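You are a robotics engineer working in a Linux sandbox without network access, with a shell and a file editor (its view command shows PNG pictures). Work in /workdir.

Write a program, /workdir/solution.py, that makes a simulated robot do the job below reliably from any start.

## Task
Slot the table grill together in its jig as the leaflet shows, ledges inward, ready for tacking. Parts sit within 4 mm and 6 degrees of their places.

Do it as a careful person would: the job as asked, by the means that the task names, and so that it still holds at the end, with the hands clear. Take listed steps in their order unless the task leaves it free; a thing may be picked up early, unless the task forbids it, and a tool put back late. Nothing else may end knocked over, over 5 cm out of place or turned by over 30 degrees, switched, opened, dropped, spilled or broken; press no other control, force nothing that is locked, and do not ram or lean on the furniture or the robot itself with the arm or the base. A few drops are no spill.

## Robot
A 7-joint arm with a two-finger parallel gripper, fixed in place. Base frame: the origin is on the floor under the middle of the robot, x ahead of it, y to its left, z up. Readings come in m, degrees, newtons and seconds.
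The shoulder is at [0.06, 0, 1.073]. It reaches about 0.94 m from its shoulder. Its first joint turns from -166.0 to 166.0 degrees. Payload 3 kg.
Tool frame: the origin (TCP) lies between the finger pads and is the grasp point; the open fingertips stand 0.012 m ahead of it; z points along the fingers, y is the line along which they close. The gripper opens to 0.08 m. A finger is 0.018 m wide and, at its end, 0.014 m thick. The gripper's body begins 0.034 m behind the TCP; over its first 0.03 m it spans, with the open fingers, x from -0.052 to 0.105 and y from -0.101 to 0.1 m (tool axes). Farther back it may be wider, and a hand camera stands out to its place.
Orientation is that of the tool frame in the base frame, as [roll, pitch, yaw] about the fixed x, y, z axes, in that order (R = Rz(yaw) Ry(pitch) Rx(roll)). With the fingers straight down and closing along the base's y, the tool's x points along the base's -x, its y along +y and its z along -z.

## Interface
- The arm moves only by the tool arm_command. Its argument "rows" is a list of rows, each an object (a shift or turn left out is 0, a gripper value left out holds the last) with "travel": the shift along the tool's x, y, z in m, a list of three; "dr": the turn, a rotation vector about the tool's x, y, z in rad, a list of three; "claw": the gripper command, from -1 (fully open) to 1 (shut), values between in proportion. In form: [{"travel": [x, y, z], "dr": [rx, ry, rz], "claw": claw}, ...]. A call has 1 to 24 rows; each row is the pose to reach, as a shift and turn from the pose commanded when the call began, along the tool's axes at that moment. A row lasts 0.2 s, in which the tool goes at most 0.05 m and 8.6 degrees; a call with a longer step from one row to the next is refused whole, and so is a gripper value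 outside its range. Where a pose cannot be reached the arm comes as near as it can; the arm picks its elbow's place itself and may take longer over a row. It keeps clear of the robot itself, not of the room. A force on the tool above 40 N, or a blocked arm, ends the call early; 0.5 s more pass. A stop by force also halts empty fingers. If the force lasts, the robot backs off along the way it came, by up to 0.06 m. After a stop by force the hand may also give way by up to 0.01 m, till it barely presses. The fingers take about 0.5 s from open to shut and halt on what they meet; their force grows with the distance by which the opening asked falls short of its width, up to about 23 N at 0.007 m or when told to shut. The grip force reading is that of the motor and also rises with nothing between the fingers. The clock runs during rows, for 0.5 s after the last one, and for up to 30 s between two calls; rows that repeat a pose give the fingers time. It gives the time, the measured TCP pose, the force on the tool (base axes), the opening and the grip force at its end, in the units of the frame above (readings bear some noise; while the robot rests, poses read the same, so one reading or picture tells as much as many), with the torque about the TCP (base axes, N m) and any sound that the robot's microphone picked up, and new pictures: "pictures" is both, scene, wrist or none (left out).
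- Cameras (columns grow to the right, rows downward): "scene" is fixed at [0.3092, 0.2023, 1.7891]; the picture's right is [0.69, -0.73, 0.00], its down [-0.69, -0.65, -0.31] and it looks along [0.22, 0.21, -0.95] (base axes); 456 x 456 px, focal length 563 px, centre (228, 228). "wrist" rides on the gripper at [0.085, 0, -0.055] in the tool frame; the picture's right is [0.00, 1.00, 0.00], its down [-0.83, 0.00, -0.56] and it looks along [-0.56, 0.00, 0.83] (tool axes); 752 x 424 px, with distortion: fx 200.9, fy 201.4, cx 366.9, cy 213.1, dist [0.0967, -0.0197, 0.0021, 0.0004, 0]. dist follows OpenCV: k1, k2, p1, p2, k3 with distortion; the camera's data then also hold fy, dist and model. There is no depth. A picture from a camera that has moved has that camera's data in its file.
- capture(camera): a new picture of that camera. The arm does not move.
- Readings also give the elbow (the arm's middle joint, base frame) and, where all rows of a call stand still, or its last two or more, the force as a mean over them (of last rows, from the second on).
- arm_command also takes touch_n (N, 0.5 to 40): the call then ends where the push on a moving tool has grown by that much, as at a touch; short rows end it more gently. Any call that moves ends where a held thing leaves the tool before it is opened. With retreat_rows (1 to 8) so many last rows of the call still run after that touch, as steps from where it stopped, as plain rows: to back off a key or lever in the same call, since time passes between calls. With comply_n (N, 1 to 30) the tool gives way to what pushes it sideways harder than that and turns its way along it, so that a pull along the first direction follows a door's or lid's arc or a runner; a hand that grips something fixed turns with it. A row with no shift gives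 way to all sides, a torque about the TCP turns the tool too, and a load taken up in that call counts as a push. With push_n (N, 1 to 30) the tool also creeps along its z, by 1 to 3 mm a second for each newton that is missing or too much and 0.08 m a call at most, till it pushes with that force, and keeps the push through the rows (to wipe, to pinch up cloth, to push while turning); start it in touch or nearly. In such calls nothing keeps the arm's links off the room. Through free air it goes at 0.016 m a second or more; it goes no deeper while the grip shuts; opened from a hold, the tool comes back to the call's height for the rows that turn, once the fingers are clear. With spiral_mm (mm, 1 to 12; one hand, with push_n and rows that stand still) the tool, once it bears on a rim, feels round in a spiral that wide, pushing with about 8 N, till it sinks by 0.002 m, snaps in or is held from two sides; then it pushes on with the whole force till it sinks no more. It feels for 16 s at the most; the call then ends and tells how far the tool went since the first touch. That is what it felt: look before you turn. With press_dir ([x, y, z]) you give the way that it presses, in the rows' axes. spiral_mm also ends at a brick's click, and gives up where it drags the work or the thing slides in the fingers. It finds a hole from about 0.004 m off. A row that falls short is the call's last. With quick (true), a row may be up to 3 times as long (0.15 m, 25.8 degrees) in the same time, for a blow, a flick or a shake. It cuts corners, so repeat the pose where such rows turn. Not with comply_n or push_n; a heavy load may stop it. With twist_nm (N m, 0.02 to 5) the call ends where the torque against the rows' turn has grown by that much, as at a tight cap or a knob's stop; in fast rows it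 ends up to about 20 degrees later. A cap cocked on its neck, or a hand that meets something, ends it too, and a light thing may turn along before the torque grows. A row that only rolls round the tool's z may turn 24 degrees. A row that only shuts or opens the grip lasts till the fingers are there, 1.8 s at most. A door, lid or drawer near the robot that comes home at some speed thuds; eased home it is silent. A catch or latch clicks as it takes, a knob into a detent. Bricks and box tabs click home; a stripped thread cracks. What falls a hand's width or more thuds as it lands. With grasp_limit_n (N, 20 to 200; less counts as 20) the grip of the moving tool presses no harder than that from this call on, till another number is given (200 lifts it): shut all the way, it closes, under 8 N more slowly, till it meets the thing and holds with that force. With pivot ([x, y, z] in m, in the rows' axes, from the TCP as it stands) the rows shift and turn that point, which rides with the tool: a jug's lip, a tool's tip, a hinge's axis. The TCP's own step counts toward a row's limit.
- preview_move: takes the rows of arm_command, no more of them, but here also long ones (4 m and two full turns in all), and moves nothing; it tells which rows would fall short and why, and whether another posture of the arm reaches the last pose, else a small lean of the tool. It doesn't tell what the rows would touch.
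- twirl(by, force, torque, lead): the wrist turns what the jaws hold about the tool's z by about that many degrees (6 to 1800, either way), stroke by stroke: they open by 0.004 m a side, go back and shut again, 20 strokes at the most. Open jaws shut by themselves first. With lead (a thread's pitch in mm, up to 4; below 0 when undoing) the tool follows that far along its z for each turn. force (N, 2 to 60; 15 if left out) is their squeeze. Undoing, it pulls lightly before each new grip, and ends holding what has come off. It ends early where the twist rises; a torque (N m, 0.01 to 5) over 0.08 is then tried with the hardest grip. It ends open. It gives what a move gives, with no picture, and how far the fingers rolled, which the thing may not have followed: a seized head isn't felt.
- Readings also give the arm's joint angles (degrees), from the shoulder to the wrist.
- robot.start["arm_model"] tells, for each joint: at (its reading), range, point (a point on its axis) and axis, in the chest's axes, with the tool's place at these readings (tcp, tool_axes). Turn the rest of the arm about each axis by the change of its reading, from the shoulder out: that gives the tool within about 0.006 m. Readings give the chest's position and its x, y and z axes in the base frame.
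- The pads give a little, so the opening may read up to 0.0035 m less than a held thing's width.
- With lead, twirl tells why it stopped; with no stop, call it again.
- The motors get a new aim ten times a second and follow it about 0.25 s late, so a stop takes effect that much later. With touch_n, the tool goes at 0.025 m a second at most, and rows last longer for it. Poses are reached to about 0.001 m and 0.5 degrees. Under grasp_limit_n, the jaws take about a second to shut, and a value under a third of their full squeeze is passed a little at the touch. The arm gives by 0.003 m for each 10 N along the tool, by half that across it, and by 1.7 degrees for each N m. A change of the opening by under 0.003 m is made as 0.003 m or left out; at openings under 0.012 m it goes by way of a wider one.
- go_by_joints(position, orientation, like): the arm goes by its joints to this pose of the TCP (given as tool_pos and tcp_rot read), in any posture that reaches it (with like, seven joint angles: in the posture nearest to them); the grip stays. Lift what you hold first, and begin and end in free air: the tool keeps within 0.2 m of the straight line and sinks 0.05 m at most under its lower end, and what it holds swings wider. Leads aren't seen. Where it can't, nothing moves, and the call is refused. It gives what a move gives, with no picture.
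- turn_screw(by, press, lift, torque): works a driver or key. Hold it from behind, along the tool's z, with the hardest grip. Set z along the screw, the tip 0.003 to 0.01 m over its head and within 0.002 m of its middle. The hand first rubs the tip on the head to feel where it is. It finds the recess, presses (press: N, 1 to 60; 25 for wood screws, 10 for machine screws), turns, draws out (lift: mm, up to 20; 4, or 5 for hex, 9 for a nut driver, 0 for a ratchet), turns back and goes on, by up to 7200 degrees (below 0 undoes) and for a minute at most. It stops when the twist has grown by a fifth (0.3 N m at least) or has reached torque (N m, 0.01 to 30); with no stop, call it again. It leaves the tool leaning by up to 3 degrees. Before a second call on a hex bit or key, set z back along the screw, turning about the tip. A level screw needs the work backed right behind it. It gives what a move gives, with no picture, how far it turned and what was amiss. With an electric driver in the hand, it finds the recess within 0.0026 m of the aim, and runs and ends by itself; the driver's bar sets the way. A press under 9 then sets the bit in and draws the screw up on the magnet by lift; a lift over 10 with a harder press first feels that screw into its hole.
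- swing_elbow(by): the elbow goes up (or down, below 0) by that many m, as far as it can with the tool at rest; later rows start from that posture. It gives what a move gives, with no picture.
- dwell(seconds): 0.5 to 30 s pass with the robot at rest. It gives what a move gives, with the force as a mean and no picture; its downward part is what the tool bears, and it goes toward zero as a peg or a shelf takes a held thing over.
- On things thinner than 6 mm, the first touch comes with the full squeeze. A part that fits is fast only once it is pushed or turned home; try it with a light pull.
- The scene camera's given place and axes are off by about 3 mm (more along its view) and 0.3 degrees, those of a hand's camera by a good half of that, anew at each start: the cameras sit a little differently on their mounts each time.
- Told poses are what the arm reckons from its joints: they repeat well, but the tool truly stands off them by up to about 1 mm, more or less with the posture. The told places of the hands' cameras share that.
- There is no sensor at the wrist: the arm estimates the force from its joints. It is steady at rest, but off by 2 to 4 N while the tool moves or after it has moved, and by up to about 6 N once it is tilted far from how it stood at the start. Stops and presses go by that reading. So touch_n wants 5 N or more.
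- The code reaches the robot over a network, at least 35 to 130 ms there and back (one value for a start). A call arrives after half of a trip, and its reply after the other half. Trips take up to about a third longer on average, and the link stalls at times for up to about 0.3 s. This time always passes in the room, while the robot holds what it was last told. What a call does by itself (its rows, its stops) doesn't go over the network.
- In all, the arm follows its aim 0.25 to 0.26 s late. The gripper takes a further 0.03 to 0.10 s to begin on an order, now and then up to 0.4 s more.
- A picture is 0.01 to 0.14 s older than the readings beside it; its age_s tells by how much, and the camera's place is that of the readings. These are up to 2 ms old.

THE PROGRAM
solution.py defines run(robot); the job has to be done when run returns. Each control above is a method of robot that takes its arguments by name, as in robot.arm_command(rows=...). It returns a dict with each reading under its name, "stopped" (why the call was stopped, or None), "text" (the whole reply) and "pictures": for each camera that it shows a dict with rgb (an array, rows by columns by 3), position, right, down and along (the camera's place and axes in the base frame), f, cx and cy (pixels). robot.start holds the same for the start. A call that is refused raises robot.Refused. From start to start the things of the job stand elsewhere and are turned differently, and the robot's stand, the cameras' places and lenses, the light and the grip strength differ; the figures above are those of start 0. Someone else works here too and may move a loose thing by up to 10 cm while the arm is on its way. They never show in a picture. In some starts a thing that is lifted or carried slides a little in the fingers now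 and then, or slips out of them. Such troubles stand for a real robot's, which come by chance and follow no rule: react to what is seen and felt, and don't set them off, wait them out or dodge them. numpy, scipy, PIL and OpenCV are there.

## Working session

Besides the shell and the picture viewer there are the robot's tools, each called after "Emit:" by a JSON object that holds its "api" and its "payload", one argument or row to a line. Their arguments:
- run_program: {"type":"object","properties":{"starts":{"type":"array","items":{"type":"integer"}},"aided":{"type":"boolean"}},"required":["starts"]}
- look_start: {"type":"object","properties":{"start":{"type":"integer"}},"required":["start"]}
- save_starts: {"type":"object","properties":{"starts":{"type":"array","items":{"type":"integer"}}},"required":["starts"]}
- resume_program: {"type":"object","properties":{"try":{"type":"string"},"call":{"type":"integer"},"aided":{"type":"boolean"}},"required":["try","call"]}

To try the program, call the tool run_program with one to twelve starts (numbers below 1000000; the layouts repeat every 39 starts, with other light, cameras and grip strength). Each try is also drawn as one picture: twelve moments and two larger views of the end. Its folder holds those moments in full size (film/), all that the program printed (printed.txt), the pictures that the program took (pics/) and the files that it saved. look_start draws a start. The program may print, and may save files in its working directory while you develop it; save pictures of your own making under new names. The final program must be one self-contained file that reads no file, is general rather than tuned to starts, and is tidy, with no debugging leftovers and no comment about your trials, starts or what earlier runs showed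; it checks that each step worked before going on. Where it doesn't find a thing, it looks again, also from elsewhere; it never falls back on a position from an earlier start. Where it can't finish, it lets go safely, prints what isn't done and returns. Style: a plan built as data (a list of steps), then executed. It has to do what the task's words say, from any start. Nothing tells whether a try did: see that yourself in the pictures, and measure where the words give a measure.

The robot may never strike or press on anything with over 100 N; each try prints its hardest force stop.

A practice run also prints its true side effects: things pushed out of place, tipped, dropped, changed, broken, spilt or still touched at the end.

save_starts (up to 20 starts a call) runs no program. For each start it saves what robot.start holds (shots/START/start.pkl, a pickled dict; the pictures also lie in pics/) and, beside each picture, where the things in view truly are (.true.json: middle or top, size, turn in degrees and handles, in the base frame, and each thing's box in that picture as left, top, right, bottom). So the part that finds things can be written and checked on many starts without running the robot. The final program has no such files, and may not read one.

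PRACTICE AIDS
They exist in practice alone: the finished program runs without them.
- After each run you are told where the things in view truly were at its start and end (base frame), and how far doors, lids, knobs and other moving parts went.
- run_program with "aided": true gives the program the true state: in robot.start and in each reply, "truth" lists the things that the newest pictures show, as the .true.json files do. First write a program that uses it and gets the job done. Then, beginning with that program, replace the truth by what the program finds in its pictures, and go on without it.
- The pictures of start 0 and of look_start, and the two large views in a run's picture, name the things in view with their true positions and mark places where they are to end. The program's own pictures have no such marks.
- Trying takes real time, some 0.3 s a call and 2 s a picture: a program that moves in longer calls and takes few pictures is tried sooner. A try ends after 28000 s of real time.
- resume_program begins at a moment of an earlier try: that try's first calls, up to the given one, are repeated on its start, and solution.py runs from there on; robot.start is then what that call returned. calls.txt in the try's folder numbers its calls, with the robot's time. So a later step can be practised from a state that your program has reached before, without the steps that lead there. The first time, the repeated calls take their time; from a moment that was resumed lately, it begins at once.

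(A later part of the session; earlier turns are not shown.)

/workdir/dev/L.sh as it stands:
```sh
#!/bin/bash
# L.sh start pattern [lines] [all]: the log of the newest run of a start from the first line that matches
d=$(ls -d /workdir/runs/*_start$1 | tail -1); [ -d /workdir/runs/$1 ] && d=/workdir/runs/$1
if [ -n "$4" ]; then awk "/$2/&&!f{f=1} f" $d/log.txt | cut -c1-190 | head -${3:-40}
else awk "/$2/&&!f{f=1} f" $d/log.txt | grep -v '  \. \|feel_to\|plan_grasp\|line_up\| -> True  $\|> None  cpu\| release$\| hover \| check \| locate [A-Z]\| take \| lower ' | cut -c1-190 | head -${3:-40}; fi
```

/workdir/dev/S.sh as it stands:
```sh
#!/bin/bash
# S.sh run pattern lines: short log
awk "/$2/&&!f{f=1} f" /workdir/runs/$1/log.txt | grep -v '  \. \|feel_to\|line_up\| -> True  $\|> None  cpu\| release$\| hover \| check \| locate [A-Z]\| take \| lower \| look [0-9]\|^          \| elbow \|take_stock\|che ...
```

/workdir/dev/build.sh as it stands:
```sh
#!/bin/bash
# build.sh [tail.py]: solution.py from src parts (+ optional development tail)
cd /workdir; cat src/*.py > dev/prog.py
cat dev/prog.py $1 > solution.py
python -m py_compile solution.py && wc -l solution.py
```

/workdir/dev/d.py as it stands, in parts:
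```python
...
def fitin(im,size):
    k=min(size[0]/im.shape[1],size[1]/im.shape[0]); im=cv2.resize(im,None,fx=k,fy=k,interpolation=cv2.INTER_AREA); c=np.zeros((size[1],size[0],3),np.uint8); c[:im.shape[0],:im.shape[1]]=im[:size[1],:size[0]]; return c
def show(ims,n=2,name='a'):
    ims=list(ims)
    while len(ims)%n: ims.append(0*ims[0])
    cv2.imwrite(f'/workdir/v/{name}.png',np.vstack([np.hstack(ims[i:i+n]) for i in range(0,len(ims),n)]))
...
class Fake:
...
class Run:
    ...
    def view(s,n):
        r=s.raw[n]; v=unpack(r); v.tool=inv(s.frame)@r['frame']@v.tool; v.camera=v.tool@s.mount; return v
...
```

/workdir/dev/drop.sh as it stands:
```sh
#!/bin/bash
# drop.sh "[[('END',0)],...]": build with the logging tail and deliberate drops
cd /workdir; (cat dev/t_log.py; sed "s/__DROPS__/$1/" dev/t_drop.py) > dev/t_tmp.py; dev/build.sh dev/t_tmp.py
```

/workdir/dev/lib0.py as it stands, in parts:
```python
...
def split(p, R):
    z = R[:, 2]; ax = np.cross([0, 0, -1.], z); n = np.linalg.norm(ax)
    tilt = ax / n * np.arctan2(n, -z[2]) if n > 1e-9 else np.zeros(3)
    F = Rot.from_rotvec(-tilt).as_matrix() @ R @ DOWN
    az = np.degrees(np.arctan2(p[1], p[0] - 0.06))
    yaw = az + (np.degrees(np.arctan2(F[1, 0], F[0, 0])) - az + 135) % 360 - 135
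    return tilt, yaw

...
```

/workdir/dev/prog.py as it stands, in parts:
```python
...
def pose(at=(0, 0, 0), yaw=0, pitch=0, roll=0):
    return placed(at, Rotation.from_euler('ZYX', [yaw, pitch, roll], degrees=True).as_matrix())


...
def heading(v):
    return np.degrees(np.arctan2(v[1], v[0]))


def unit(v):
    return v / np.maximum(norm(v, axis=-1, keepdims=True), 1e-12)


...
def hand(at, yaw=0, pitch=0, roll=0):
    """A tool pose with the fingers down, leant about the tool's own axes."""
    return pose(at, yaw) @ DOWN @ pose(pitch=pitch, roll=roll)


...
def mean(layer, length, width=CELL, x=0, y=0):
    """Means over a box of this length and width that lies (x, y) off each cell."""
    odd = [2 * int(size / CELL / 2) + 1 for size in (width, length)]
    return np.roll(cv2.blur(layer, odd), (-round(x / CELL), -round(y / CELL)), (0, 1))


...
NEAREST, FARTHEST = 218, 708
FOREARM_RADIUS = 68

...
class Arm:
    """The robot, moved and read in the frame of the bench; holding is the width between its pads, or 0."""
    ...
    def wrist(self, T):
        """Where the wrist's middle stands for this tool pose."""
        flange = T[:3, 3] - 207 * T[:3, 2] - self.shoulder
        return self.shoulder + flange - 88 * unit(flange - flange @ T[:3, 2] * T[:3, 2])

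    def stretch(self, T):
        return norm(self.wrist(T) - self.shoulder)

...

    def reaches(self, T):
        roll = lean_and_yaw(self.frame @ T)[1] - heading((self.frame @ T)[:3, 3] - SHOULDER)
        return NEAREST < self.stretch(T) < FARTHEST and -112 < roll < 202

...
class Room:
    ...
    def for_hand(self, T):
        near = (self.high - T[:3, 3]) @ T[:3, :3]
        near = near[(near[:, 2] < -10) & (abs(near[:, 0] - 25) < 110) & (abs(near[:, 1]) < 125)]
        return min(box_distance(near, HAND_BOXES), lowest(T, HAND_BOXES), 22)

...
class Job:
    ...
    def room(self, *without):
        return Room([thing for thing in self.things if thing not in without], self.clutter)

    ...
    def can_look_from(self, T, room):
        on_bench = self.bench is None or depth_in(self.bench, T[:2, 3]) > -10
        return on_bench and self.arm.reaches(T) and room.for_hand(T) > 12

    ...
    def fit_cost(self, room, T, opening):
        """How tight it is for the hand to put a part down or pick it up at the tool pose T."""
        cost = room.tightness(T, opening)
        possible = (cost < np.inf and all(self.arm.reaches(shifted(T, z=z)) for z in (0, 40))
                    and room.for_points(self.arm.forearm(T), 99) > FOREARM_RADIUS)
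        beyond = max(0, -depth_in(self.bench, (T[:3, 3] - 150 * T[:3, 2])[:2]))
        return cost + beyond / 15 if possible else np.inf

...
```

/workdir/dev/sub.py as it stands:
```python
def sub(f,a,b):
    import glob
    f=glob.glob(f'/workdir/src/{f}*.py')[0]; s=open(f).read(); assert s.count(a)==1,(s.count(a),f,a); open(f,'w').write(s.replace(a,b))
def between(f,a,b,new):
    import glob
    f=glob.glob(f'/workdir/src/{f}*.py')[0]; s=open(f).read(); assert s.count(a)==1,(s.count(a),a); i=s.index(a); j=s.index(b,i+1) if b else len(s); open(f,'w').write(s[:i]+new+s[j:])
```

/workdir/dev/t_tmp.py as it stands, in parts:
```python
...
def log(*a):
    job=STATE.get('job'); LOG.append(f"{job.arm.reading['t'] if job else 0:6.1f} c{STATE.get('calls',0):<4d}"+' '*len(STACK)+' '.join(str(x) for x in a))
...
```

```bash
cd /workdir; grep -n -B6 -A3 'STOP.*passed' runs/026_start32/log.txt | cut -c1-200; dev/S.sh 026_start49 'left the tool' 44;  grep -n -B7 -A1 'pick !!' runs/026_start55/log.txt | cut -c1-200
```

```text
592- 631.4 c277    look 67 tool(-176.9 -71.7 144.7 | -60.7 0.0 0.4) gap 79.8
593- 637.2 c278       . 24 tool(-144.9 -37.9 144.5 | 106.0 -0.1 0.1) F [-0.7, 1.3, 0.7] gap 79.8 0.1N J [54, -12, -1, 166, 0, 25, -97]
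594- 640.0 c279       . 11 tool(-130.4 -23.4 145.3 | -179.9 0.1 -0.2) F [-1.2, -0.8, 1.5] gap 79.8 0.1N J [65, -10, -11, 164, -4, 25, -167]
595- 640.7 c280    look 68 tool(-130.4 -23.5 145.2 | 180.0 0.2 -0.2) gap 79.8
596- 640.7 c280   pick HANDLE(-163.6 -76.6 0.4 | 119.2 -0.2 0.0)s0.50 G(19.5 0.0 14.5 | 0.0 10.0 0.0) o40 w25 a0 c0.7
597- 648.6 c281       . 24 tool(-173.2 -59.9 46.8 | 119.1 9.6 -0.3) F [-1.0, 2.9, 0.3] gap 39.8 0.0N J [48, 10, -9, 162, -78, 6, -45]
598: 651.1 c282       STOP stopped in row 9: the force on the tool passed its limit at 40 N (the readings are from after the stop) tool(-173.3 -59.7 16.9 | 119.0 9.5 -0.3) F [-1.9, 2.3, 0.5] gap 39.8 
599- 652.2 c283       . 2 tool(-173.5 -59.7 16.9 | 119.0 9.5 -0.2) F [-2.4, 2.0, 1.2] gap 25.0 26.3N J [49, 19, -10, 156, -96, 4, -27]
600- 652.2 c283  take -> None  cpu 3
601- 652.2 c283  put HANDLE(0.0 80.0 89.0 | 90.0 0.0 0.0)s0.00 24 None
275 STOP r 23: the held thing left the tool tool(35 76 171 | 89 0 0) F [-0.8, -0.2, 0.5] gap 0 []
330 strays SIDE [35 76.3] [SIDE(173 171 158 | 88 0 119)s0.35, SIDE(225 163 129 | -89 1 62)s0.19]
330 strays SIDE (-10, -90) [SIDE(37 199 33 | 49 -14 -69)s0.72, SIDE(-70 -509 62 | 0 0 -162)s0.07]
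330 strays ROD [-125 -154.2] [ROD(-117 -154 20 | 0 0 -0)s1.00, ROD(-117 -154 20 | 179 0 0)s1.00]
370 pick SIDE(37 199 32 | 49 -14 -69)s0.72 G(-10 -2 52 | 0 -15 45) o30 w3 a45 c10.9
398 set_down (-19 203 6 | 0 0 0) SIDE(-19 203 6 | 0 0 0)s0.00 35 15
419 pick SIDE(-21 203 6 | 0 0 -0)s0.00 G(0 0 44 | 0 0 0) o16 w3 a0 c0.0
437 read_grip -> None SIDE(0 0 44 | 180 0 180)s0.00 true-seen [ 1 0 -0.6] tilt 0 
465 pick SIDE(-19 297 6 | 0 0 0)s0.56 G(0 0 44 | 0 0 0) o16 w3 a0 c0.0
490 read_grip -> None SIDE(0 0 43 | -180 0 -180)s0.00 true-seen [ 0 0 0.2] tilt 0 
515 pick CHARCOAL(62 -229 0 | 99 0 0)s0.73 G(0 0 30 | 0 0 0) o22 w4 a0 c0.0
534 read_grip -> None CHARCOAL(1 0 29 | 180 0 179)s0.51 true-seen [-2 0 -0.4] tilt 0 
574 read_grip -> None CHARCOAL(0 0 33 | 180 0 -180)s0.56 true-seen [-1 0 -0.6] tilt 0 
610 pick ROD(-125 -194 19 | 0 0 -0)s1.00 G(0 0 7 | 0 0 0) o22 w9 a0 c1.1
622 put ROD(0 -56 109 | 0 0 0)s0.00 10 None
627 read_grip -> None ROD(0 0 5 | -180 0 -180)s0.00 true-seen [ 0 0 -1.7] tilt 2 
646 pick ROD(-116 -154 20 | 0 0 -0)s1.00 G(-24 0 2 | 180 0 3) o22 w9 a0 c1.3
661 put ROD(0 -28 109 | 0 0 0)s0.00 10 None
671 read_grip -> None ROD(24 0 2 | 0 0 180)s0.00 true-seen [ 0 0 1.2] tilt 4 
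690 pick ROD(-125 -234 20 | 0 0 -0)s1.00 G(0 0 2 | 0 0 -3) o22 w9 a0 c0.6
700 put ROD(0 0 109 | 0 0 0)s0.00 10 None
705 read_grip -> None ROD(0 0 2 | -180 0 -180)s0.00 true-seen [0 0 -0.5] tilt 4 
724 pick ROD(-129 -332 6 | 0 0 0)s0.97 G(24 0 7 | 0 0 0) o22 w9 a0 c1.7
738 put ROD(0 28 109 | 0 0 0)s0.00 10 None
741 STOP r 12: the held thing left the tool tool(-51 -179 139 | 0 0 -0) F [0.0, -0.4, 1.3] gap 0 []
801 strays ROD [ -74 -179.7] [ROD(-72 -195 20 | -175 0 0)s1.00, ROD(-73 -195 20 | 4 0 0)s1.00]
838 pick ROD(-73 -195 19 | 4 0 -0)s1.00 G(-48 0 2 | 0 0 -3) o22 w9 a0 c3.1
854 put ROD(0 28 109 | 0 0 0)s0.00 10 None
864 read_grip -> None ROD(-16 0 2 | 180 0 180)s0.00 
864 put -> False 
864 put ROD(-125 -234 20 | 0 0 -0)s0.00 8
874 read_grip -> None ROD(-55 0 2 | 180 0 180)s0.00 true-seen [ 6 0 -0.6] tilt 24 
874 put -> False 
874 put ROD(-112 -234 20 | 0 0 -0)s0.00 8
874 put -> False 
874 put ROD(-138 -234 20 | 0 0 -0)s0.00 8
874 put -> False 
874 put ROD(-125 -194 20 | 0 0 -0)s0.00 8
874 put -> False 
874 put ROD(-112 -194 20 | 0 0 -0)s0.00 8
874 put -> False 
874 put ROD(-138 -194 20 | 0 0 -0)s0.00 8
874 put -> False 
874 put ROD(-125 -154 20 | 0 0 -0)s0.00 8
597- 636.7 c283       . 16 tool(-221.6 154.9 144.9 | -0.1 -0.0 0.0) F [-1.4, 1.1, 1.7] gap 79.6 0.1N J [80, -11, 7, 164, 3, 26, 40]
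598- 637.4 c284    look 68 tool(-221.5 154.8 145.0 | -0.3 -0.1 0.0) gap 79.6
599- 639.4 c285       . 6 tool(-117.1 191.1 144.3 | -0.1 0.1 -0.1) F [-2.6, 0.2, 2.2] gap 79.6 0.1N J [76, 4, 5, 145, 0, 30, 37]
600- 640.2 c286    look 69 tool(-117.4 191.1 144.3 | -0.1 0.1 -0.1) gap 79.6
601- 640.2 c286   pick HANDLE(-159.2 145.3 0.0 | 109.8 0.0 -0.1)s0.43 G(19.5 0.0 14.5 | 0.0 0.0 0.0) o40 w25 a0 c0.0
602- 647.8 c287       . 22 tool(-165.9 163.7 46.5 | 109.7 -0.0 -0.0) F [-1.3, 1.1, 1.0] gap 39.8 0.0N J [77, 15, 4, 154, -6, 10, -67]
603- 649.4 c288       STOP stopped in row 5: touch tool(-166.4 164.2 34.6 | 109.7 -0.0 0.1) F [-1.5, -0.1, 2.2] gap 39.8 []
604: 649.4 c288   pick !! Trouble the fingers met something on their way down
605- 649.4 c288  take !! Trouble the fingers met something on their way down
```

```bash
cd /workdir/dev; cat > b_.py <<'E'
from d import *
import re
def bend(arm,T):
    way=arm.wrist(T)-arm.shoulder; reach=norm(way)
    drop=np.degrees(np.arccos(np.clip((reach**2+393**2-327**2)/(2*393*reach),-1,1))-np.arcsin(way[2]/reach))+12
    return np.degrees(np.arccos(pose(yaw=heading(way),pitch=drop)[:3,0]@T[:3,2]))
rows=[]
for d in sorted(glob.glob('/workdir/runs/02[56]_*')):
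    r=Run(d.split('/')[-1]); a=Arm(Fake()); a.frame=r.frame
    L=open(d+'/log.txt').read().split('survey',1)[1]
    for m in re.finditer(r'\. \d+ tool\((\S+) (\S+) (\S+) \| (\S+) (\S+) (\S+)\).*J \[(.*)\]',L):
        v=list(map(float,m.groups()[:6])); J=eval(m.group(7)); T=hand(v[:3],*v[3:]); rows.append((J[5],bend(a,T),J[2],J[4],a.stretch(T),v[2]))
R=np.array(rows); print(len(R))
for lo,hi in((0,10),(10,15),(15,20),(20,25),(25,35),(35,60),(60,130)):
    k=(R[:,0]>=lo)&(R[:,0]<hi); print(lo,hi,k.sum(),(R[k,1]-R[k,0]).mean().round(1),(R[k,1]-R[k,0]).std().round(1))
print(R[R[:,0]<15].round())
E
python b_.py 2>&1 | head -60
```

```text
4238
0 10 102 0.2 2.4
10 15 103 -1.0 3.1
15 20 128 0.1 3.4
20 25 221 -0.0 3.5
25 35 965 -0.3 2.6
35 60 2441 -0.6 2.8
60 130 268 -1.4 5.2
[[ 14.  13. -10.  18. 385.  28.]
 [ 11.  11.  -5.   3. 392.  47.]
 [ 11.  11.  -5.   3. 392.  48.]
 ...
 [  0.   1.   0. -14. 290.  15.]
 [ 12.  12.   3.   5. 490.  22.]
 [ 12.  12.   3.   5. 490.  22.]]
```

```bash
cd /workdir; dev/S.sh 026_start49 '^ 874.*put ROD.-125.0 -154' 30; grep -n 'look\|read_grip' runs/026_start49/log.txt | awk '$2>850 && $2<880' | cut -c1-150;  dev/S.sh 026_start49 'pick CHARCOAL' 3; grep -n -A75 'pick CHARCOAL' runs/026_start49/log.txt | grep 'STOP\|!!\|feel_to ->\|lower\|inspect' | cut -c1-150
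```

```text
738: 864.0 c359     look 99 tool(48.3 28.2 135.5 | -179.9 0.1 0.0) gap 8.7
739: 864.0 c359    read_grip -> None ROD(-16.0 0.0 2.9 | 180.0 -0.1 180.0)s0.00  
746: 874.1 c362      look 100 tool(-141.4 -234.4 43.9 | 0.1 0.0 -0.3) gap 8.7
747: 874.1 c362     read_grip -> None ROD(-55.0 -0.0 2.9 | 180.0 -0.1 180.0)s0.00 true-seen [ 6.7 -0.7 -0.6] tilt 24 
515 pick CHARCOAL(62 -229 0 | 99 0 0)s0.73 G(0 0 30 | 0 0 0) o22 w4 a0 c0.0
534 read_grip -> None CHARCOAL(1 0 29 | 180 0 179)s0.51 true-seen [-2 0 -0.4] tilt 0 
574 read_grip -> None CHARCOAL(0 0 33 | 180 0 -180)s0.56 true-seen [-1 0 -0.6] tilt 0 
428- 536.0 c210    lower (0.0 -4.0 114.0 | -90.0 -9.3 0.0) [ 0. -0. -0.]
431- 538.1 c211     feel_to -> -0.35  
434- 539.9 c212    feel_to -> -0.05  
435- 539.9 c212    lower (0.0 2.5 93.0 | -90.0 -9.3 0.0) [ 0. -0. -0.]
438- 542.3 c213     feel_to -> -0.45  
441- 544.4 c214    feel_to -> -0.42  
443- 544.4 c214   lower (0.0 0.0 53.0 | -90.0 0.0 0.0) [ 0. -0. -0.] 2
445- 547.2 c215        STOP stopped in row 11: touch tool(-0.4 -1.7 86.3 | -90.2 -0.4 0.3) F [0.2, 0.1, -1.2] gap 3.6 []
446- 547.2 c215    feel_to -> 6.08  
450- 550.3 c218        STOP stopped in row 5: touch tool(1.7 -1.5 86.4 | -89.8 0.0 0.0) F [-0.9, -0.5, -0.1] gap 3.6 []
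451- 550.3 c218    feel_to -> 6.19  
455- 553.5 c221        STOP stopped in row 5: touch tool(-1.9 -1.0 86.3 | -89.8 0.0 0.0) F [-0.4, -0.6, 0.3] gap 3.6 []
456- 553.5 c221    feel_to -> 6.09  
460- 556.5 c224        STOP stopped in row 5: touch tool(-0.2 -2.3 86.4 | -90.1 -0.1 0.0) F [-0.4, 0.0, -1.0] gap 3.6 []
461- 556.5 c224    feel_to -> 6.18  
465- 559.8 c227        STOP stopped in row 6: touch tool(0.2 -0.6 86.1 | -90.1 -0.1 0.0) F [0.2, 0.3, -0.6] gap 3.6 []
466- 559.8 c227    feel_to -> 5.88  
470- 562.8 c230        STOP stopped in row 5: touch tool(0.3 -1.8 86.2 | -90.1 -0.1 0.3) F [0.2, -0.1, 0.2] gap 3.6 []
471- 562.8 c230    feel_to -> 5.98  
475- 565.9 c233        STOP stopped in row 4: touch tool(-1.3 -0.4 86.0 | -90.1 -0.1 0.3) F [0.3, 0.6, -0.9] gap 3.6 []
476- 565.9 c233    feel_to -> 5.78  
480- 568.9 c236        STOP stopped in row 5: touch tool(-1.6 -2.5 86.3 | -89.9 -0.2 -0.1) F [-1.1, 0.5, -2.2] gap 3.6 []
481- 568.9 c236    feel_to -> 6.08  
485- 572.0 c239        STOP stopped in row 5: touch tool(0.6 -0.0 86.0 | -89.8 -0.1 0.0) F [-0.7, -0.7, -0.9] gap 3.6 []
486- 572.0 c239    feel_to -> 5.78  
487- 572.0 c239   lower !! Trouble the charcoal plate would not go down
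```

```bash
cd /workdir; awk '$1>=873.9 && $1<960' runs/026_start49/log.txt | grep -v '  \. \|put ROD\|put -> F\|hover' | cut -c1-170 | head -30; cd dev; cat > b_.py <<'E'
from d import *
r=Run('026_start49'); print([(i,x['t']) for i,x in enumerate(r.raw) if 530<x['t']<580])
ims=[]
for k in (99,100):
    v=r.view(k); ims.append(fitin(cv2.convertScaleAbs(v.rgb[:,:,::-1],alpha=1.2)[20:400,150:600],(640,500)))
show(ims)
E
python b_.py
```

```text
 874.1 c362      look 100 tool(-141.4 -234.4 43.9 | 0.1 0.0 -0.3) gap 8.7
 874.1 c362     read_grip -> None ROD(-55.0 -0.0 2.9 | 180.0 -0.1 180.0)s0.00 true-seen [ 6.7 -0.7 -0.6] tilt 24 
 874.1 c362   set_down (-220.0 100.0 9.9 | 90.0 0.0 0.0) ROD(-220.0 100.0 5.0 | 90.0 0.0 0.0)s0.00 12 3
 898.5 c364    feel_to (-220.0 100.0 6.9 | 90.0 0.0 0.0) [0. 0. 0.]
 901.2 c365        STOP stopped in row 10: touch tool(-219.2 45.0 13.0 | 90.1 -0.0 0.2) F [-0.1, -1.1, 0.6] gap 8.7 []
 901.2 c365    feel_to -> 3.19  
 901.2 c365    release
 904.2 c367  lay_aside -> None  cpu 19
 904.2 c367 fit -> None  cpu 29
 904.2 c367 fit ROD(0.0 28.0 109.0 | 0.0 0.0 0.0)s0.00
 904.2 c367  take ROD(-220.0 100.0 5.0 | 90.0 0.0 0.0)s0.00 ROD(0.0 28.0 109.0 | 0.0 0.0 0.0)s0.00
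 904.2 c367   locate ROD(-220.0 100.0 5.0 | 90.0 0.0 0.0)s0.00
 912.5 c370    look 101 tool(-227.8 115.1 145.0 | 90.0 0.0 -0.0) gap 80.1
 917.0 c372    look 102 tool(-165.2 99.6 145.1 | 179.8 0.3 -0.2) gap 80.1
 917.0 c372   locate -> None  cpu 4
 917.0 c372   pick ROD(-219.8 94.0 6.1 | 88.7 -0.8 0.0)s0.00 G(48.0 0.0 7.9 | 0.0 0.0 0.0) o22 w9.2 a0 c3.7
 933.4 c377  take -> None  cpu 6
 940.9 c380     look 103 tool(47.6 27.3 139.6 | -0.2 -0.4 -0.1) gap 9.0
 940.9 c380    read_grip -> None ROD(48.0 0.0 6.4 | -180.0 -0.2 -180.0)s0.00 true-seen [ 0.9 -0.4  0.2] tilt 21 
 940.9 c380   line_up (0.0 28.0 124.0 | 0.0 0.0 0.0)
 942.4 c382   line_up -> [ 0.3  0.2 -0.9]  
 942.4 c382   lower (0.0 28.0 109.0 | 0.0 0.0 0.0) [ 0.3  0.2 -0.9] 2
 942.4 c382    feel_to (0.0 28.0 107.0 | 0.0 0.0 0.0) [ 0.3  0.2 -0.9]
 944.7 c383        STOP stopped in row 8: touch tool(48.4 27.8 117.7 | -0.1 -0.4 0.0) F [-0.8, -0.7, 0.9] gap 9.0 []
 944.7 c383    feel_to -> 3.97  
 944.7 c383   release
 947.6 c385  put -> True  
 947.6 c385  check ROD(0.0 28.0 109.0 | 0.0 0.0 0.0)s0.00
 949.9 c387   look 104 tool(-0.9 27.8 169.8 | -0.2 -0.0 0.1) gap 79.8
 949.9 c387   inspect ROD(0.0 28.0 109.0 | 0.0 0.0 0.0)s0.00 [v104] -> ROD(-0.5 28.4 109.0 | -0.4 0.0 0.0)s0.98 OK 
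[(62, 534.0), (63, 574.8)]
```

View /workdir/v/a.png

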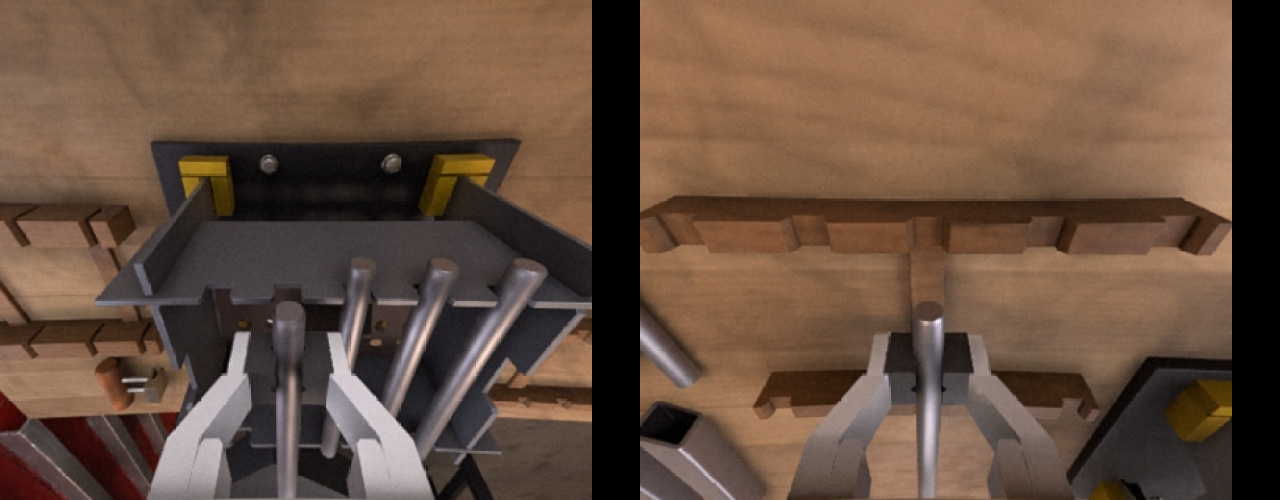

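```bash
cd /workdir/dev; cat > a1_.py <<'E'
from sub import *
sub('40','''    def reaches(self, T):''','''    def bend(self, T):
        """The angle between forearm and hand; the arm moves and feels poorly while the two are in line."""
        way = self.wrist(T) - self.shoulder
        inner = np.clip((norm(way) ** 2 + FOREARM ** 2 - UPPER_ARM ** 2) / (2 * FOREARM * norm(way)), -1, 1)
        drop = np.degrees(np.arccos(inner) - np.arcsin(unit(way)[2])) + ELBOW_CRANK
        return np.degrees(np.arccos(pose(yaw=heading(way), pitch=drop)[:3, 0] @ T[:3, 2]))

    def reaches(self, T):''')
sub('40','FOREARM_RADIUS = 68','UPPER_ARM, FOREARM, FOREARM_RADIUS, ELBOW_CRANK = 327, 393, 68, 12')
sub('60','''        return cost + beyond / 15 if possible else np.inf''','''        return cost + beyond / 15 + max(0, 18 - self.arm.bend(T)) / 4 if possible else np.inf''')
sub('60','''        return on_bench and self.arm.reaches(T) and room.for_hand(T) > 12''','''        return on_bench and self.arm.reaches(T) and self.arm.bend(T) > 10 and room.for_hand(T) > 12''')
E
python a1_.py; ./build.sh; cd ..; for f in runs/0[12]*/log.txt; do awk '/ pick [A-Z]/{split($0,a,"pick "); split(a[2],b,"("); k=b[1]; t0=$1} /left the tool/{split($0,c,"tool\\("); split(c[2],d," "); split($0,r,"row "); printf "%s %s (%d %d %d) r%d; ", substr(FILENAME,6,11),k,d[1],d[2],d[3],r[2]}' $f; done | sed 's/_start/_/g; s/\/l* / /g' | fold -w 200
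```

```text
2226 solution.py
013_0 CHARCOAL (0 0 173) r1; 014_3 CHARCOAL (87 -247 56) r6; 015_1 ROD (-125 -234 40) r7; 015_2 ROD (-157 -156 37) r1; 015_2 SIDE (35 76 181) r11; 016_4 ROD (32 -69 163) r19; 017_13 END (-18 199 127) 
r5; 017_13 HANDLE (-133 7 148) r12; 017_9 HANDLE (-168 54 56) r6; 017_9 ROD (-122 -151 95) r5; 018_10 SIDE (-12 227 97) r6; 018_10 ROD (-80 -366 83) r5; 018_10 HANDLE (-182 -25 93) r5; 018_24 END (-18
 126 137) r5; 018_24 SIDE (-21 203 107) r4; 019_37 ROD (-29 -34 57) r6; 019_37 ROD (-81 -120 138) r11; 019_37 HANDLE (-144 101 139) r9; 020_0 END (-21 202 126) r5; 020_0 ROD (-96 -131 138) r6; 020_1 R
OD (81 3 75) r6; 020_1 ROD (-88 -155 38) r1; 020_14 END (-19 203 126) r4; 020_3 ROD (-103 -172 137) r6; 020_3 ROD (-129 -200 64) r6; 022_15 END (-1 -92 54) r11; 022_15 END (34 -86 55) r11; 022_19 END 
(-129 -142 79) r11; 023_15 END (-20 197 172) r5; 023_15 END (-59 160 197) r18; 023_19 END (-17 136 137) r5; 023_21 ROD (-1 2 57) r5; 023_25 END (1 -217 40) r3; 025_29 ROD (-76 -172 139) r11; 025_30 SI
DE (-23 280 82) r6; 025_30 ROD (-81 -151 139) r8; 025_37 END (-20 199 142) r6; 025_37 ROD (0 -55 139) r14; 026_49 SIDE (35 76 171) r23; 026_49 ROD (-51 -179 139) r12; 026_54 CHARCOAL (60 -212 144) r6;
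 
```

```bash
cd /workdir; dev/drop.sh "[[('CHARCOAL',0),('ROD',2),('HANDLE',0)],[('ROD',1),('ROD',4),('HANDLE',1)],[('CHARCOAL',0),('ROD',3),('HANDLE',1)],[('ROD',0),('HANDLE',0),('HANDLE',1)]]"
```

```text
2340 solution.py
```

Emit:
{"api": "run_program", "payload": {
  "starts": [56,57,58,59,60,62,65],
  "aided": true
}}

```text
start 56: the program ran to its end; ended at 1323 s after 535 calls; force stops 1, the hardest at 40 N; side effects: none; picture: runs/027_start56/film.png
truly, at the start (base frame, m): end plate middle [0.505, 0.049, 0.798], turned 0.0 degrees; side plate middle [0.505, 0.137, 0.778], turned 0.0 degrees; grill handle middle [0.356, -0.004, 0.752], turned 113.0 degrees; end plate middle [0.505, 0.006, 0.798], turned 0.0 degrees; side plate middle [0.505, 0.094, 0.778], turned 0.0 degrees; grill handle middle [0.344, -0.113, 0.752], turned 72.0 degrees; charcoal plate middle [0.602, -0.406, 0.754], turned 86.0 degrees; grill rod middle [0.288, -0.304, 0.745], turned 86.0 degrees; grill rod middle [0.415, -0.352, 0.748], turned -119.0 degrees; grill rod middle [0.566, -0.16, 0.753], turned 159.0 degrees; grill rod middle [0.491, -0.54, 0.745], turned 5.0 degrees; grill rod middle [0.4, -0.475, 0.76], turned 0.0 degrees
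truly, at the end (base frame, m): end plate middle [0.525, -0.086, 0.8], turned -180.0 degrees; side plate middle [0.585, -0.16, 0.82], turned 90.0 degrees; grill handle middle [0.525, -0.265, 0.84], turned -90.0 degrees; end plate middle [0.525, -0.234, 0.801], turned 0.0 degrees; side plate middle [0.465, -0.16, 0.82], turned 90.0 degrees; grill handle middle [0.397, -0.158, 0.754], turned -44.0 degrees; charcoal plate middle [0.525, -0.159, 0.807], turned 90.0 degrees; grill rod middle [0.523, -0.132, 0.849], turned 0.0 degrees; grill rod middle [0.526, -0.188, 0.849], turned -180.0 degrees; grill rod middle [0.524, -0.161, 0.849], turned 0.0 degrees; grill rod middle [0.524, -0.104, 0.849], turned 0.0 degrees; grill rod middle [0.528, -0.217, 0.849], turned 0.0 degrees; leaflet middle [0.825, -0.238, 0.873], turned -100.0 degrees
DROP ['CHARCOAL', 0] (35.8 -118.3 126.7 | 90.0 0.0 0.0)
fit the charcoal plate: dropped on purpose
DROP ['ROD', 3] (-143.8 -75.5 157.1 | 180.0 0.0 -0.0)
fit rod 4: dropped on purpose
fit the left handle: the fingers missed the handle
fit the left handle: the arm was stopped (stopped in row 1: the force on the tool passed its limit at 40 N (the readings are from after the stop); the commanded pose is now the measured one)
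DROP ['HANDLE', 1] (-26.7 83.6 145.8 | 90.0 0.0 0.0)
fit the left handle: dropped on purpose
solution.py:2258: UserWarning: Gimbal lock detected. Setting third angle to zero since it is not possible to uniquely determine all angles.
  if enter: log(name,*map(fmt,a),*(f'{x}={fmt(y)}' for x,y in k.items()))
fit the left handle: the arm does not reach that far
empty the hand: the arm does not reach that far
empty the hand: the arm does not reach that far
empty the hand: the arm does not reach that far
empty the hand: the arm does not reach that far
empty the hand: the arm does not reach that far
empty the hand: the arm does not reach that far
empty the hand: the arm does not reach that far
empty the hand: the arm does not reach that far
Not done: empty the hand, fit the left handle, check the grill
time 1322.6 cpu 397 views 149 calls 534

start 57: the program ran to its end; ended at 1081 s after 480 calls; force stops 0; side effects: none; picture: runs/027_start57/film.png
truly, at the start (base frame, m): end plate middle [0.322, 0.604, 0.798], turned 45.0 degrees; side plate middle [0.26, 0.666, 0.778], turned 45.0 degrees; grill handle middle [0.315, 0.41, 0.752], turned 23.0 degrees; end plate middle [0.353, 0.573, 0.798], turned 45.0 degrees; side plate middle [0.291, 0.636, 0.778], turned 45.0 degrees; grill handle middle [0.406, 0.291, 0.752], turned -168.0 degrees; charcoal plate middle [0.677, 0.341, 0.754], turned -65.0 degrees; grill rod middle [0.506, 0.272, 0.76], turned 45.0 degrees; grill rod middle [0.488, 0.461, 0.753], turned 175.0 degrees; grill rod middle [0.562, 0.216, 0.76], turned 45.0 degrees; grill rod middle [0.59, 0.187, 0.76], turned 45.0 degrees; grill rod middle [0.725, 0.21, 0.745], turned -146.0 degrees; leaflet middle [0.772, 0.571, 0.873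], turned -46.0 degrees
truly, at the end (base frame, m): end plate middle [0.432, 0.522, 0.8], turned -135.0 degrees; side plate middle [0.442, 0.428, 0.82], turned 135.0 degrees; grill handle middle [0.558, 0.396, 0.84], turned -45.0 degrees; end plate middle [0.537, 0.418, 0.8], turned 45.0 degrees; side plate middle [0.527, 0.513, 0.82], turned 135.0 degrees; grill handle middle [0.41, 0.544, 0.84], turned 135.0 degrees; charcoal plate middle [0.484, 0.469, 0.807], turned -45.0 degrees; grill rod middle [0.525, 0.431, 0.849], turned 45.0 degrees; grill rod middle [0.505, 0.451, 0.849], turned 45.0 degrees; grill rod middle [0.486, 0.471, 0.849], turned 45.0 degrees; grill rod middle [0.445, 0.509, 0.849], turned -135.0 degrees; grill rod middle [0.466, 0.49, 0.849], turned 45.0 degrees; leaflet middle [0.772, 0.571, 0.873], turned -46.0 degrees
DROP ['CHARCOAL', 0] (27.8 -142.9 127.0 | -80.2 0.0 0.0)
fit the charcoal plate: dropped on purpose
DROP ['ROD', 3] (-42.1 -74.5 136.3 | 0.0 0.0 0.0)
fit rod 4: dropped on purpose
fit rod 5: no rod was found
DROP ['HANDLE', 1] (-119.9 -42.4 126.6 | 105.5 0.0 -0.0)
fit the left handle: dropped on purpose
ENOUGH
time 1080.8 cpu 338 views 153 calls 479

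start 58: the program ran to its end; ended at 1334 s after 617 calls; force stops 1, the hardest at 40 N; side effects: none; picture: runs/027_start58/film.png
truly, at the start (base frame, m): end plate middle [0.605, 0.049, 0.798], turned 0.0 degrees; side plate middle [0.605, 0.137, 0.778], turned 0.0 degrees; grill handle middle [0.45, -0.098, 0.752], turned -62.0 degrees; end plate middle [0.605, 0.006, 0.798], turned 0.0 degrees; side plate middle [0.605, 0.094, 0.778], turned 0.0 degrees; grill handle middle [0.456, -0.232, 0.752], turned 93.0 degrees; charcoal plate middle [0.709, -0.413, 0.754], turned 179.0 degrees; grill rod middle [0.5, -0.315, 0.76], turned 0.0 degrees; grill rod middle [0.5, -0.355, 0.76], turned 0.0 degrees; grill rod middle [0.5, -0.395, 0.76], turned 0.0 degrees; grill rod middle [0.559, -0.504, 0.745], turned -7.0 degrees; grill rod middle [0.645, -0.157, 0.753], turned -74.0 degrees; short mitred tube middle [0.485, -0.552, 0.75], turned 0.0 degrees
truly, at the end (base frame, m): end plate middle [0.625, -0.086, 0.8], turned -180.0 degrees; side plate middle [0.565, -0.16, 0.82], turned 90.0 degrees; grill handle middle [0.625, -0.055, 0.84], turned 90.0 degrees; end plate middle [0.625, -0.234, 0.8], turned 0.0 degrees; side plate middle [0.685, -0.16, 0.82], turned 90.0 degrees; grill handle middle [0.625, -0.265, 0.84], turned -90.0 degrees; charcoal plate middle [0.624, -0.16, 0.807], turned -90.0 degrees; grill rod middle [0.625, -0.217, 0.849], turned 0.0 degrees; grill rod middle [0.626, -0.188, 0.849], turned 0.0 degrees; grill rod middle [0.626, -0.16, 0.849], turned 0.0 degrees; grill rod middle [0.625, -0.104, 0.849], turned 0.0 degrees; grill rod middle [0.625, -0.132, 0.849], turned -180.0 degrees; leaflet middle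 [0.926, -0.068, 0.873], turned -82.0 degrees
DROP ['ROD', 0] (-37.3 -85.4 132.7 | -0.0 0.0 -0.0)
fit rod 1: dropped on purpose
DROP ['HANDLE', 0] (-0.0 -80.0 134.6 | -90.0 0.0 0.0)
fit the right handle: dropped on purpose
solution.py:2258: UserWarning: Gimbal lock detected. Setting third angle to zero since it is not possible to uniquely determine all angles.
  if enter: log(name,*map(fmt,a),*(f'{x}={fmt(y)}' for x,y in k.items()))
DROP ['HANDLE', 1] (-156.6 65.9 135.1 | 23.5 7.3 0.7)
fit the left handle: dropped on purpose
ENOUGH
time 1333.9 cpu 355 views 168 calls 616

start 59: the program ran to its end; ended at 1036 s after 452 calls; force stops 0; side effects: none; picture: runs/027_start59/film.png
truly, at the start (base frame, m): end plate middle [0.605, 0.049, 0.798], turned 0.0 degrees; side plate middle [0.605, 0.137, 0.778], turned 0.0 degrees; grill handle middle [0.472, 0.024, 0.752], turned 18.0 degrees; end plate middle [0.605, 0.006, 0.798], turned 0.0 degrees; side plate middle [0.605, 0.094, 0.778], turned 0.0 degrees; grill handle middle [0.445, -0.214, 0.752], turned -73.0 degrees; charcoal plate middle [0.727, -0.395, 0.754], turned 177.0 degrees; grill rod middle [0.617, -0.342, 0.749], turned -88.0 degrees; grill rod middle [0.749, -0.235, 0.75], turned -58.0 degrees; grill rod middle [0.41, -0.452, 0.745], turned -80.0 degrees; grill rod middle [0.597, -0.498, 0.745], turned -1.0 degrees; grill rod middle [0.599, -0.174, 0.753], turned 152.0 degrees; short mitred tube middle [0.485, -0.552, 0.75], turned 0.0 degrees
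truly, at the end (base frame, m): end plate middle [0.625, -0.086, 0.8], turned -180.0 degrees; side plate middle [0.565, -0.16, 0.82], turned 90.0 degrees; grill handle middle [0.508, 0.019, 0.764], turned 72.0 degrees; end plate middle [0.625, -0.234, 0.801], turned 0.0 degrees; side plate middle [0.685, -0.16, 0.82], turned 90.0 degrees; grill handle middle [0.625, -0.265, 0.84], turned -90.0 degrees; charcoal plate middle [0.625, -0.159, 0.807], turned 90.0 degrees; grill rod middle [0.627, -0.104, 0.849], turned -180.0 degrees; grill rod middle [0.626, -0.216, 0.849], turned -180.0 degrees; grill rod middle [0.625, -0.132, 0.849], turned -180.0 degrees; grill rod middle [0.626, -0.16, 0.849], turned 0.0 degrees; grill rod middle [0.626, -0.188, 0.849], turned 0.0 degrees; top tool cabinet drawer middle [0.05, 0.391, 0.872], slid to 0.0 (shut 0.0, open 0.375); second tool cabinet drawer middle [0.05, 0.391, 0.779], slid to 0.0 (shut 0.0, open 0.375)
truly, parts that move: top tool cabinet drawer slides from 0 (shut) to 375 (open) mm: 0 at the start, 0 to 0 on the way, 0 at the end; second tool cabinet drawer slides from 0 (shut) to 375 (open) mm: 0 at the start, 0 to 0 on the way, 0 at the end; third tool cabinet drawer slides from 0 (shut) to 375 (open) mm: 0 at the start, 0 to 0 on the way, 0 at the end
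DROP ['ROD', 0] (-5.3 -148.9 134.5 | 29.2 -0.4 0.8)
fit rod 1: dropped on purpose
DROP ['HANDLE', 0] (-111.3 -15.9 135.9 | -75.5 -1.4 0.5)
fit the right handle: dropped on purpose
fit the left handle: the fingers missed the handle
DROP ['HANDLE', 1] (-86.1 175.7 70.1 | 90.0 0.0 0.0)
fit the left handle: dropped on purpose
fit the left handle: there is no place to look from
fit the left handle: there is no place to look from
fit the left handle: there is no place to look from
fit the left handle: there is no place to look from
fit the left handle: there is no place to look from
fit the left handle: there is no place to look from
fit the left handle: there is no place to look from
fit the left handle: there is no place to look from
fit the left handle: there is no place to look from
fit the left handle: there is no place to look from
fit the left handle: there is no place to look from
fit the left handle: there is no place to look from
Not done: fit the left handle
time 1036.4 cpu 337 views 135 calls 451

start 60: the program ran to its end; ended at 2214 s after 889 calls; force stops 0; side effects: none; picture: runs/027_start60/film.png
truly, at the start (base frame, m): end plate middle [0.555, 0.099, 0.798], turned 0.0 degrees; side plate middle [0.555, 0.187, 0.778], turned 0.0 degrees; grill handle middle [0.387, 0.105, 0.752], turned -42.0 degrees; end plate middle [0.555, 0.056, 0.798], turned 0.0 degrees; side plate middle [0.555, 0.144, 0.778], turned 0.0 degrees; grill handle middle [0.416, -0.178, 0.752], turned 85.0 degrees; charcoal plate middle [0.622, -0.338, 0.754], turned 175.0 degrees; grill rod middle [0.693, -0.123, 0.751], turned 170.0 degrees; grill rod middle [0.349, -0.225, 0.745], turned 91.0 degrees; grill rod middle [0.577, -0.1, 0.753],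 turned 82.0 degrees; grill rod middle [0.45, -0.385, 0.76], turned 0.0 degrees; grill rod middle [0.692, -0.446, 0.745], turned -15.0 degrees
truly, at the end (base frame, m): end plate middle [0.575, -0.036, 0.8], turned -180.0 degrees; side plate middle [0.515, -0.11, 0.82], turned 90.0 degrees; grill handle middle [0.387, 0.105, 0.752], turned -42.0 degrees; end plate middle [0.575, -0.184, 0.8], turned 0.0 degrees; side plate middle [0.635, -0.11, 0.82], turned 90.0 degrees; grill handle middle [0.411, -0.13, 0.752], turned -180.0 degrees; charcoal plate middle [0.575, -0.109, 0.807], turned -90.0 degrees; grill rod middle [0.491, -0.151, 0.811], turned 180.0 degrees; grill rod middle [0.575, -0.082, 0.849], turned 180.0 degrees; grill rod middle [0.576, -0.166, 0.849], turned 0.0 degrees; grill rod middle [0.575, -0.138, 0.849], turned 0.0 degrees; grill rod middle [0.576, -0.111, 0.849], turned 180.0 degrees; short mitred tube middle [0.56, -0.486, 0.75], turned 1.0 degrees; short mitred tube middle [0.435, -0.554, 0.75], turned 0.0 degrees; long mitred tube middle [0.61, -0.554, 0.75], turned 0.0 degrees; locating peg middle [0.405, -0.615, 0.772], turned -90.0 degrees
DROP ['ROD', 1] (-75.0 -127.7 137.0 | -0.0 0.0 0.0)
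fit rod 2: dropped on purpose
fit rod 3: the part slipped out of the fingers
DROP ['ROD', 4] (-74.2 -32.1 180.1 | 180.0 0.0 0.0)
fit rod 5: dropped on purpose
fit rod 5: no rod was found
fit rod 5: no rod was found
fit rod 5: no rod was found
fit rod 5: no rod was found
fit rod 5: no rod was found
fit rod 5: no rod was found
fit rod 5: no rod was found
fit rod 5: no rod was found
fit rod 5: no rod was found
fit rod 5: no rod was found
fit rod 5: no rod was found
fit rod 5: no rod was found
fit rod 5: no rod was found
Not done: fit rod 5, fit the right handle, fit the left handle
time 2214.2 cpu 804 views 355 calls 888

start 62: the program ran to its end; ended at 733 s after 316 calls; force stops 0; side effects: none; picture: runs/027_start62/film.png
truly, at the start (base frame, m): end plate middle [0.555, 0.099, 0.798], turned 0.0 degrees; side plate middle [0.555, 0.187, 0.778], turned 0.0 degrees; grill handle middle [0.402, 0.052, 0.752], turned -20.0 degrees; end plate middle [0.555, 0.056, 0.798], turned 0.0 degrees; side plate middle [0.555, 0.144, 0.778], turned 0.0 degrees; grill handle middle [0.379, -0.108, 0.752], turned -174.0 degrees; charcoal plate middle [0.672, -0.385, 0.754], turned 85.0 degrees; grill rod middle [0.45, -0.265, 0.76], turned 0.0 degrees; grill rod middle [0.469, -0.083, 0.745], turned 94.0 degrees; grill rod middle [0.45, -0.345, 0.76], turned 0.0 degrees; grill rod middle [0.422, -0.454, 0.745], turned -160.0 degrees; grill rod middle [0.587, -0.209, 0.753], turned -60.0 degrees; short mitred tube middle [0.435, -0.502, 0.75], turned 0.0 degrees; short mitred tube middle [0.435, -0.554, 0.75], turned 0.0 degrees; locating peg middle [0.405, -0.615, 0.772], turned -90.0 degrees
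truly, at the end (base frame, m): end plate middle [0.575, -0.037, 0.8], turned -180.0 degrees; side plate middle [0.555, 0.187, 0.778], turned 0.0 degrees; grill handle middle [0.402, 0.052, 0.752], turned -20.0 degrees; end plate middle [0.575, -0.184, 0.8], turned 0.0 degrees; side plate middle [0.554, 0.093, 0.778], turned 0.0 degrees; grill handle middle [0.379, -0.108, 0.752], turned -174.0 degrees; charcoal plate middle [0.672, -0.385, 0.754], turned 85.0 degrees; grill rod middle [0.45, -0.265, 0.76], turned 0.0 degrees; grill rod middle [0.451, -0.386, 0.76], turned -180.0 degrees; grill rod middle [0.45, -0.345, 0.76], turned 0.0 degrees; grill rod middle [0.422, -0.454, 0.745], turned -160.0 degrees; grill rod middle [0.452, -0.306, 0.76], turned 180.0 degrees; leaflet middle [0.787, -0.076, 0.873], turned -89.0 degrees
Not done: fit the far side plate, fit the near side plate, fit the charcoal plate, fit rod 1, fit rod 2, fit rod 3, fit rod 4, fit rod 5, fit the right handle, fit the left handle, check the grill
time 732.7 cpu 262 views 61 calls 315

start 65: the program ran to its end; ended at 1237 s after 523 calls; force stops 0; side effects: none; picture: runs/027_start65/film.png
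truly, at the start (base frame, m): end plate middle [0.322, 0.604, 0.798], turned 45.0 degrees; side plate middle [0.26, 0.666, 0.778], turned 45.0 degrees; grill handle middle [0.245, 0.475, 0.752], turned -55.0 degrees; end plate middle [0.353, 0.573, 0.798], turned 45.0 degrees; side plate middle [0.291, 0.636, 0.778], turned 45.0 degrees; grill handle middle [0.367, 0.342, 0.752], turned -92.0 degrees; charcoal plate middle [0.738, 0.333, 0.754], turned 121.0 degrees; grill rod middle [0.473, 0.151, 0.745], turned 135.0 degrees; grill rod middle [0.499, 0.467, 0.753], turned 104.0 degrees; grill rod middle [0.562, 0.216, 0.76], turned 45.0 degrees; grill rod middle [0.59, 0.187, 0.76], turned 45.0 degrees; grill rod middle [0.653, 0.155, 0.745], turned 37.0 degrees; short mitred tube middle [0.663, 0.094, 0.75], turned 45.0 degrees; locating peg middle [0.721, -0.007, 0.772], turned -45.0 degrees; short mitred tube middle [0.699, 0.057, 0.75], turned 45.0 degrees; locating peg middle [0.755, 0.027, 0.772], turned -45.0 degrees
truly, at the end (base frame, m): end plate middle [0.432, 0.522, 0.8], turned -135.0 degrees; side plate middle [0.442, 0.428, 0.82], turned 135.0 degrees; grill handle middle [0.558, 0.397, 0.84], turned -45.0 degrees; end plate middle [0.536, 0.418, 0.8], turned 45.0 degrees; side plate middle [0.527, 0.513, 0.82], turned 135.0 degrees; grill handle middle [0.41, 0.544, 0.84], turned 135.0 degrees; charcoal plate middle [0.484, 0.469, 0.807], turned -45.0 degrees; grill rod middle [0.445, 0.511, 0.849], turned 45.0 degrees; grill rod middle [0.505, 0.451, 0.849], turned 45.0 degrees; grill rod middle [0.525, 0.431, 0.849], turned 45.0 degrees; grill rod middle [0.485, 0.471, 0.849], turned 45.0 degrees; grill rod middle [0.465, 0.49, 0.849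], turned 45.0 degrees; leaflet middle [0.621, 0.707, 0.873], turned -52.0 degrees
DROP ['ROD', 0] (-18.2 -76.1 132.6 | -0.0 0.0 -0.0)
fit rod 1: dropped on purpose
fit rod 1: the part slipped out of the fingers
DROP ['HANDLE', 0] (-98.4 86.1 126.9 | -90.0 0.0 0.0)
fit the right handle: dropped on purpose
DROP ['HANDLE', 1] (-112.2 9.7 134.1 | 123.2 -4.1 1.6)
fit the left handle: dropped on purpose
ENOUGH
time 1237.0 cpu 371 views 159 calls 522
```

```bash
cd /workdir; dev/L.sh 027_start62 'fit SIDE' 26 2>/dev/null | cut -c1-170
```

```text
 339.0 c118 fit SIDE(60.0 0.0 48.0 | 90.0 0.0 0.0)s0.00
 344.3 c120    look 33 tool(-20.7 308.8 144.1 | 0.1 0.2 -0.2) gap 80.1
 347.0 c122    look 34 tool(-20.5 199.3 144.5 | 0.1 0.2 -0.2) gap 80.1
 347.0 c122   pick SIDE(-19.2 254.5 6.6 | -0.1 -0.2 -0.1)s0.36 G(0.0 0.0 44.0 | 0.0 0.0 0.0) o16 w3 a0 c0.0
 357.5 c127  put SIDE(60.0 0.0 48.0 | 90.0 0.0 0.0)s0.00 65 <bound method Job.mesh_side_plate of <<run_path>.Job object at 0x7f80e00f2120>>
 357.5 c127  put -> False  
 357.5 c127  lay_aside
 357.5 c127   set_down (-20.0 203.3 6.0 | -0.1 0.0 0.0) SIDE(-20.0 203.3 6.0 | -0.1 0.0 0.0)s0.00 35 15
 366.1 c130        STOP stopped in row 2: touch tool(-20.0 203.3 50.9 | 0.0 0.2 -0.1) F [-0.1, -1.6, -1.2] gap 3.0 []
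 368.9 c132 fit SIDE(60.0 0.0 48.0 | 90.0 0.0 0.0)s0.00
 372.4 c135    look 35 tool(-20.0 258.0 145.0 | 0.0 0.3 -0.1) gap 79.5
 375.3 c137    look 36 tool(-19.9 148.4 144.9 | 0.0 0.2 -0.1) gap 79.5
 375.3 c137   pick SIDE(-19.8 203.3 6.7 | -0.1 -0.2 -0.0)s0.00 G(0.0 0.0 44.0 | 0.0 0.0 0.0) o16 w3 a0 c0.0
 384.9 c140  put SIDE(60.0 0.0 48.0 | 90.0 0.0 0.0)s0.00 65 <bound method Job.mesh_side_plate of <<run_path>.Job object at 0x7f80e00f2120>>
 384.9 c140  put -> False  
 384.9 c140  lay_aside
 384.9 c140   set_down (-20.0 203.3 6.0 | -0.1 0.0 0.0) SIDE(-20.0 203.3 6.0 | -0.1 0.0 0.0)s0.00 35 15
 394.8 c145        STOP stopped in row 24: touch tool(-21.0 203.3 51.6 | -0.1 0.8 -0.2) F [-0.1, -1.5, -0.9] gap 3.0 []
 397.7 c147 fit SIDE(60.0 0.0 48.0 | 90.0 0.0 0.0)s0.00
 401.4 c150    look 37 tool(-20.3 258.2 144.7 | -0.1 0.2 0.1) gap 80.1
 404.1 c152    look 38 tool(-21.0 148.2 144.9 | -0.1 0.2 0.1) gap 80.1
 404.1 c152   pick SIDE(-20.5 203.6 6.6 | -0.1 -0.2 -0.0)s0.00 G(0.0 0.0 44.0 | 0.0 0.0 0.0) o16 w3 a0 c0.0
 413.3 c155  put SIDE(60.0 0.0 48.0 | 90.0 0.0 0.0)s0.00 65 <bound method Job.mesh_side_plate of <<run_path>.Job object at 0x7f80e00f2120>>
 413.3 c155  put -> False  
 413.3 c155  lay_aside
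 413.3 c155   set_down (-20.0 203.3 6.0 | -0.1 0.0 0.0) SIDE(-20.0 203.3 6.0 | -0.1 0.0 0.0)s0.00 35 15
```

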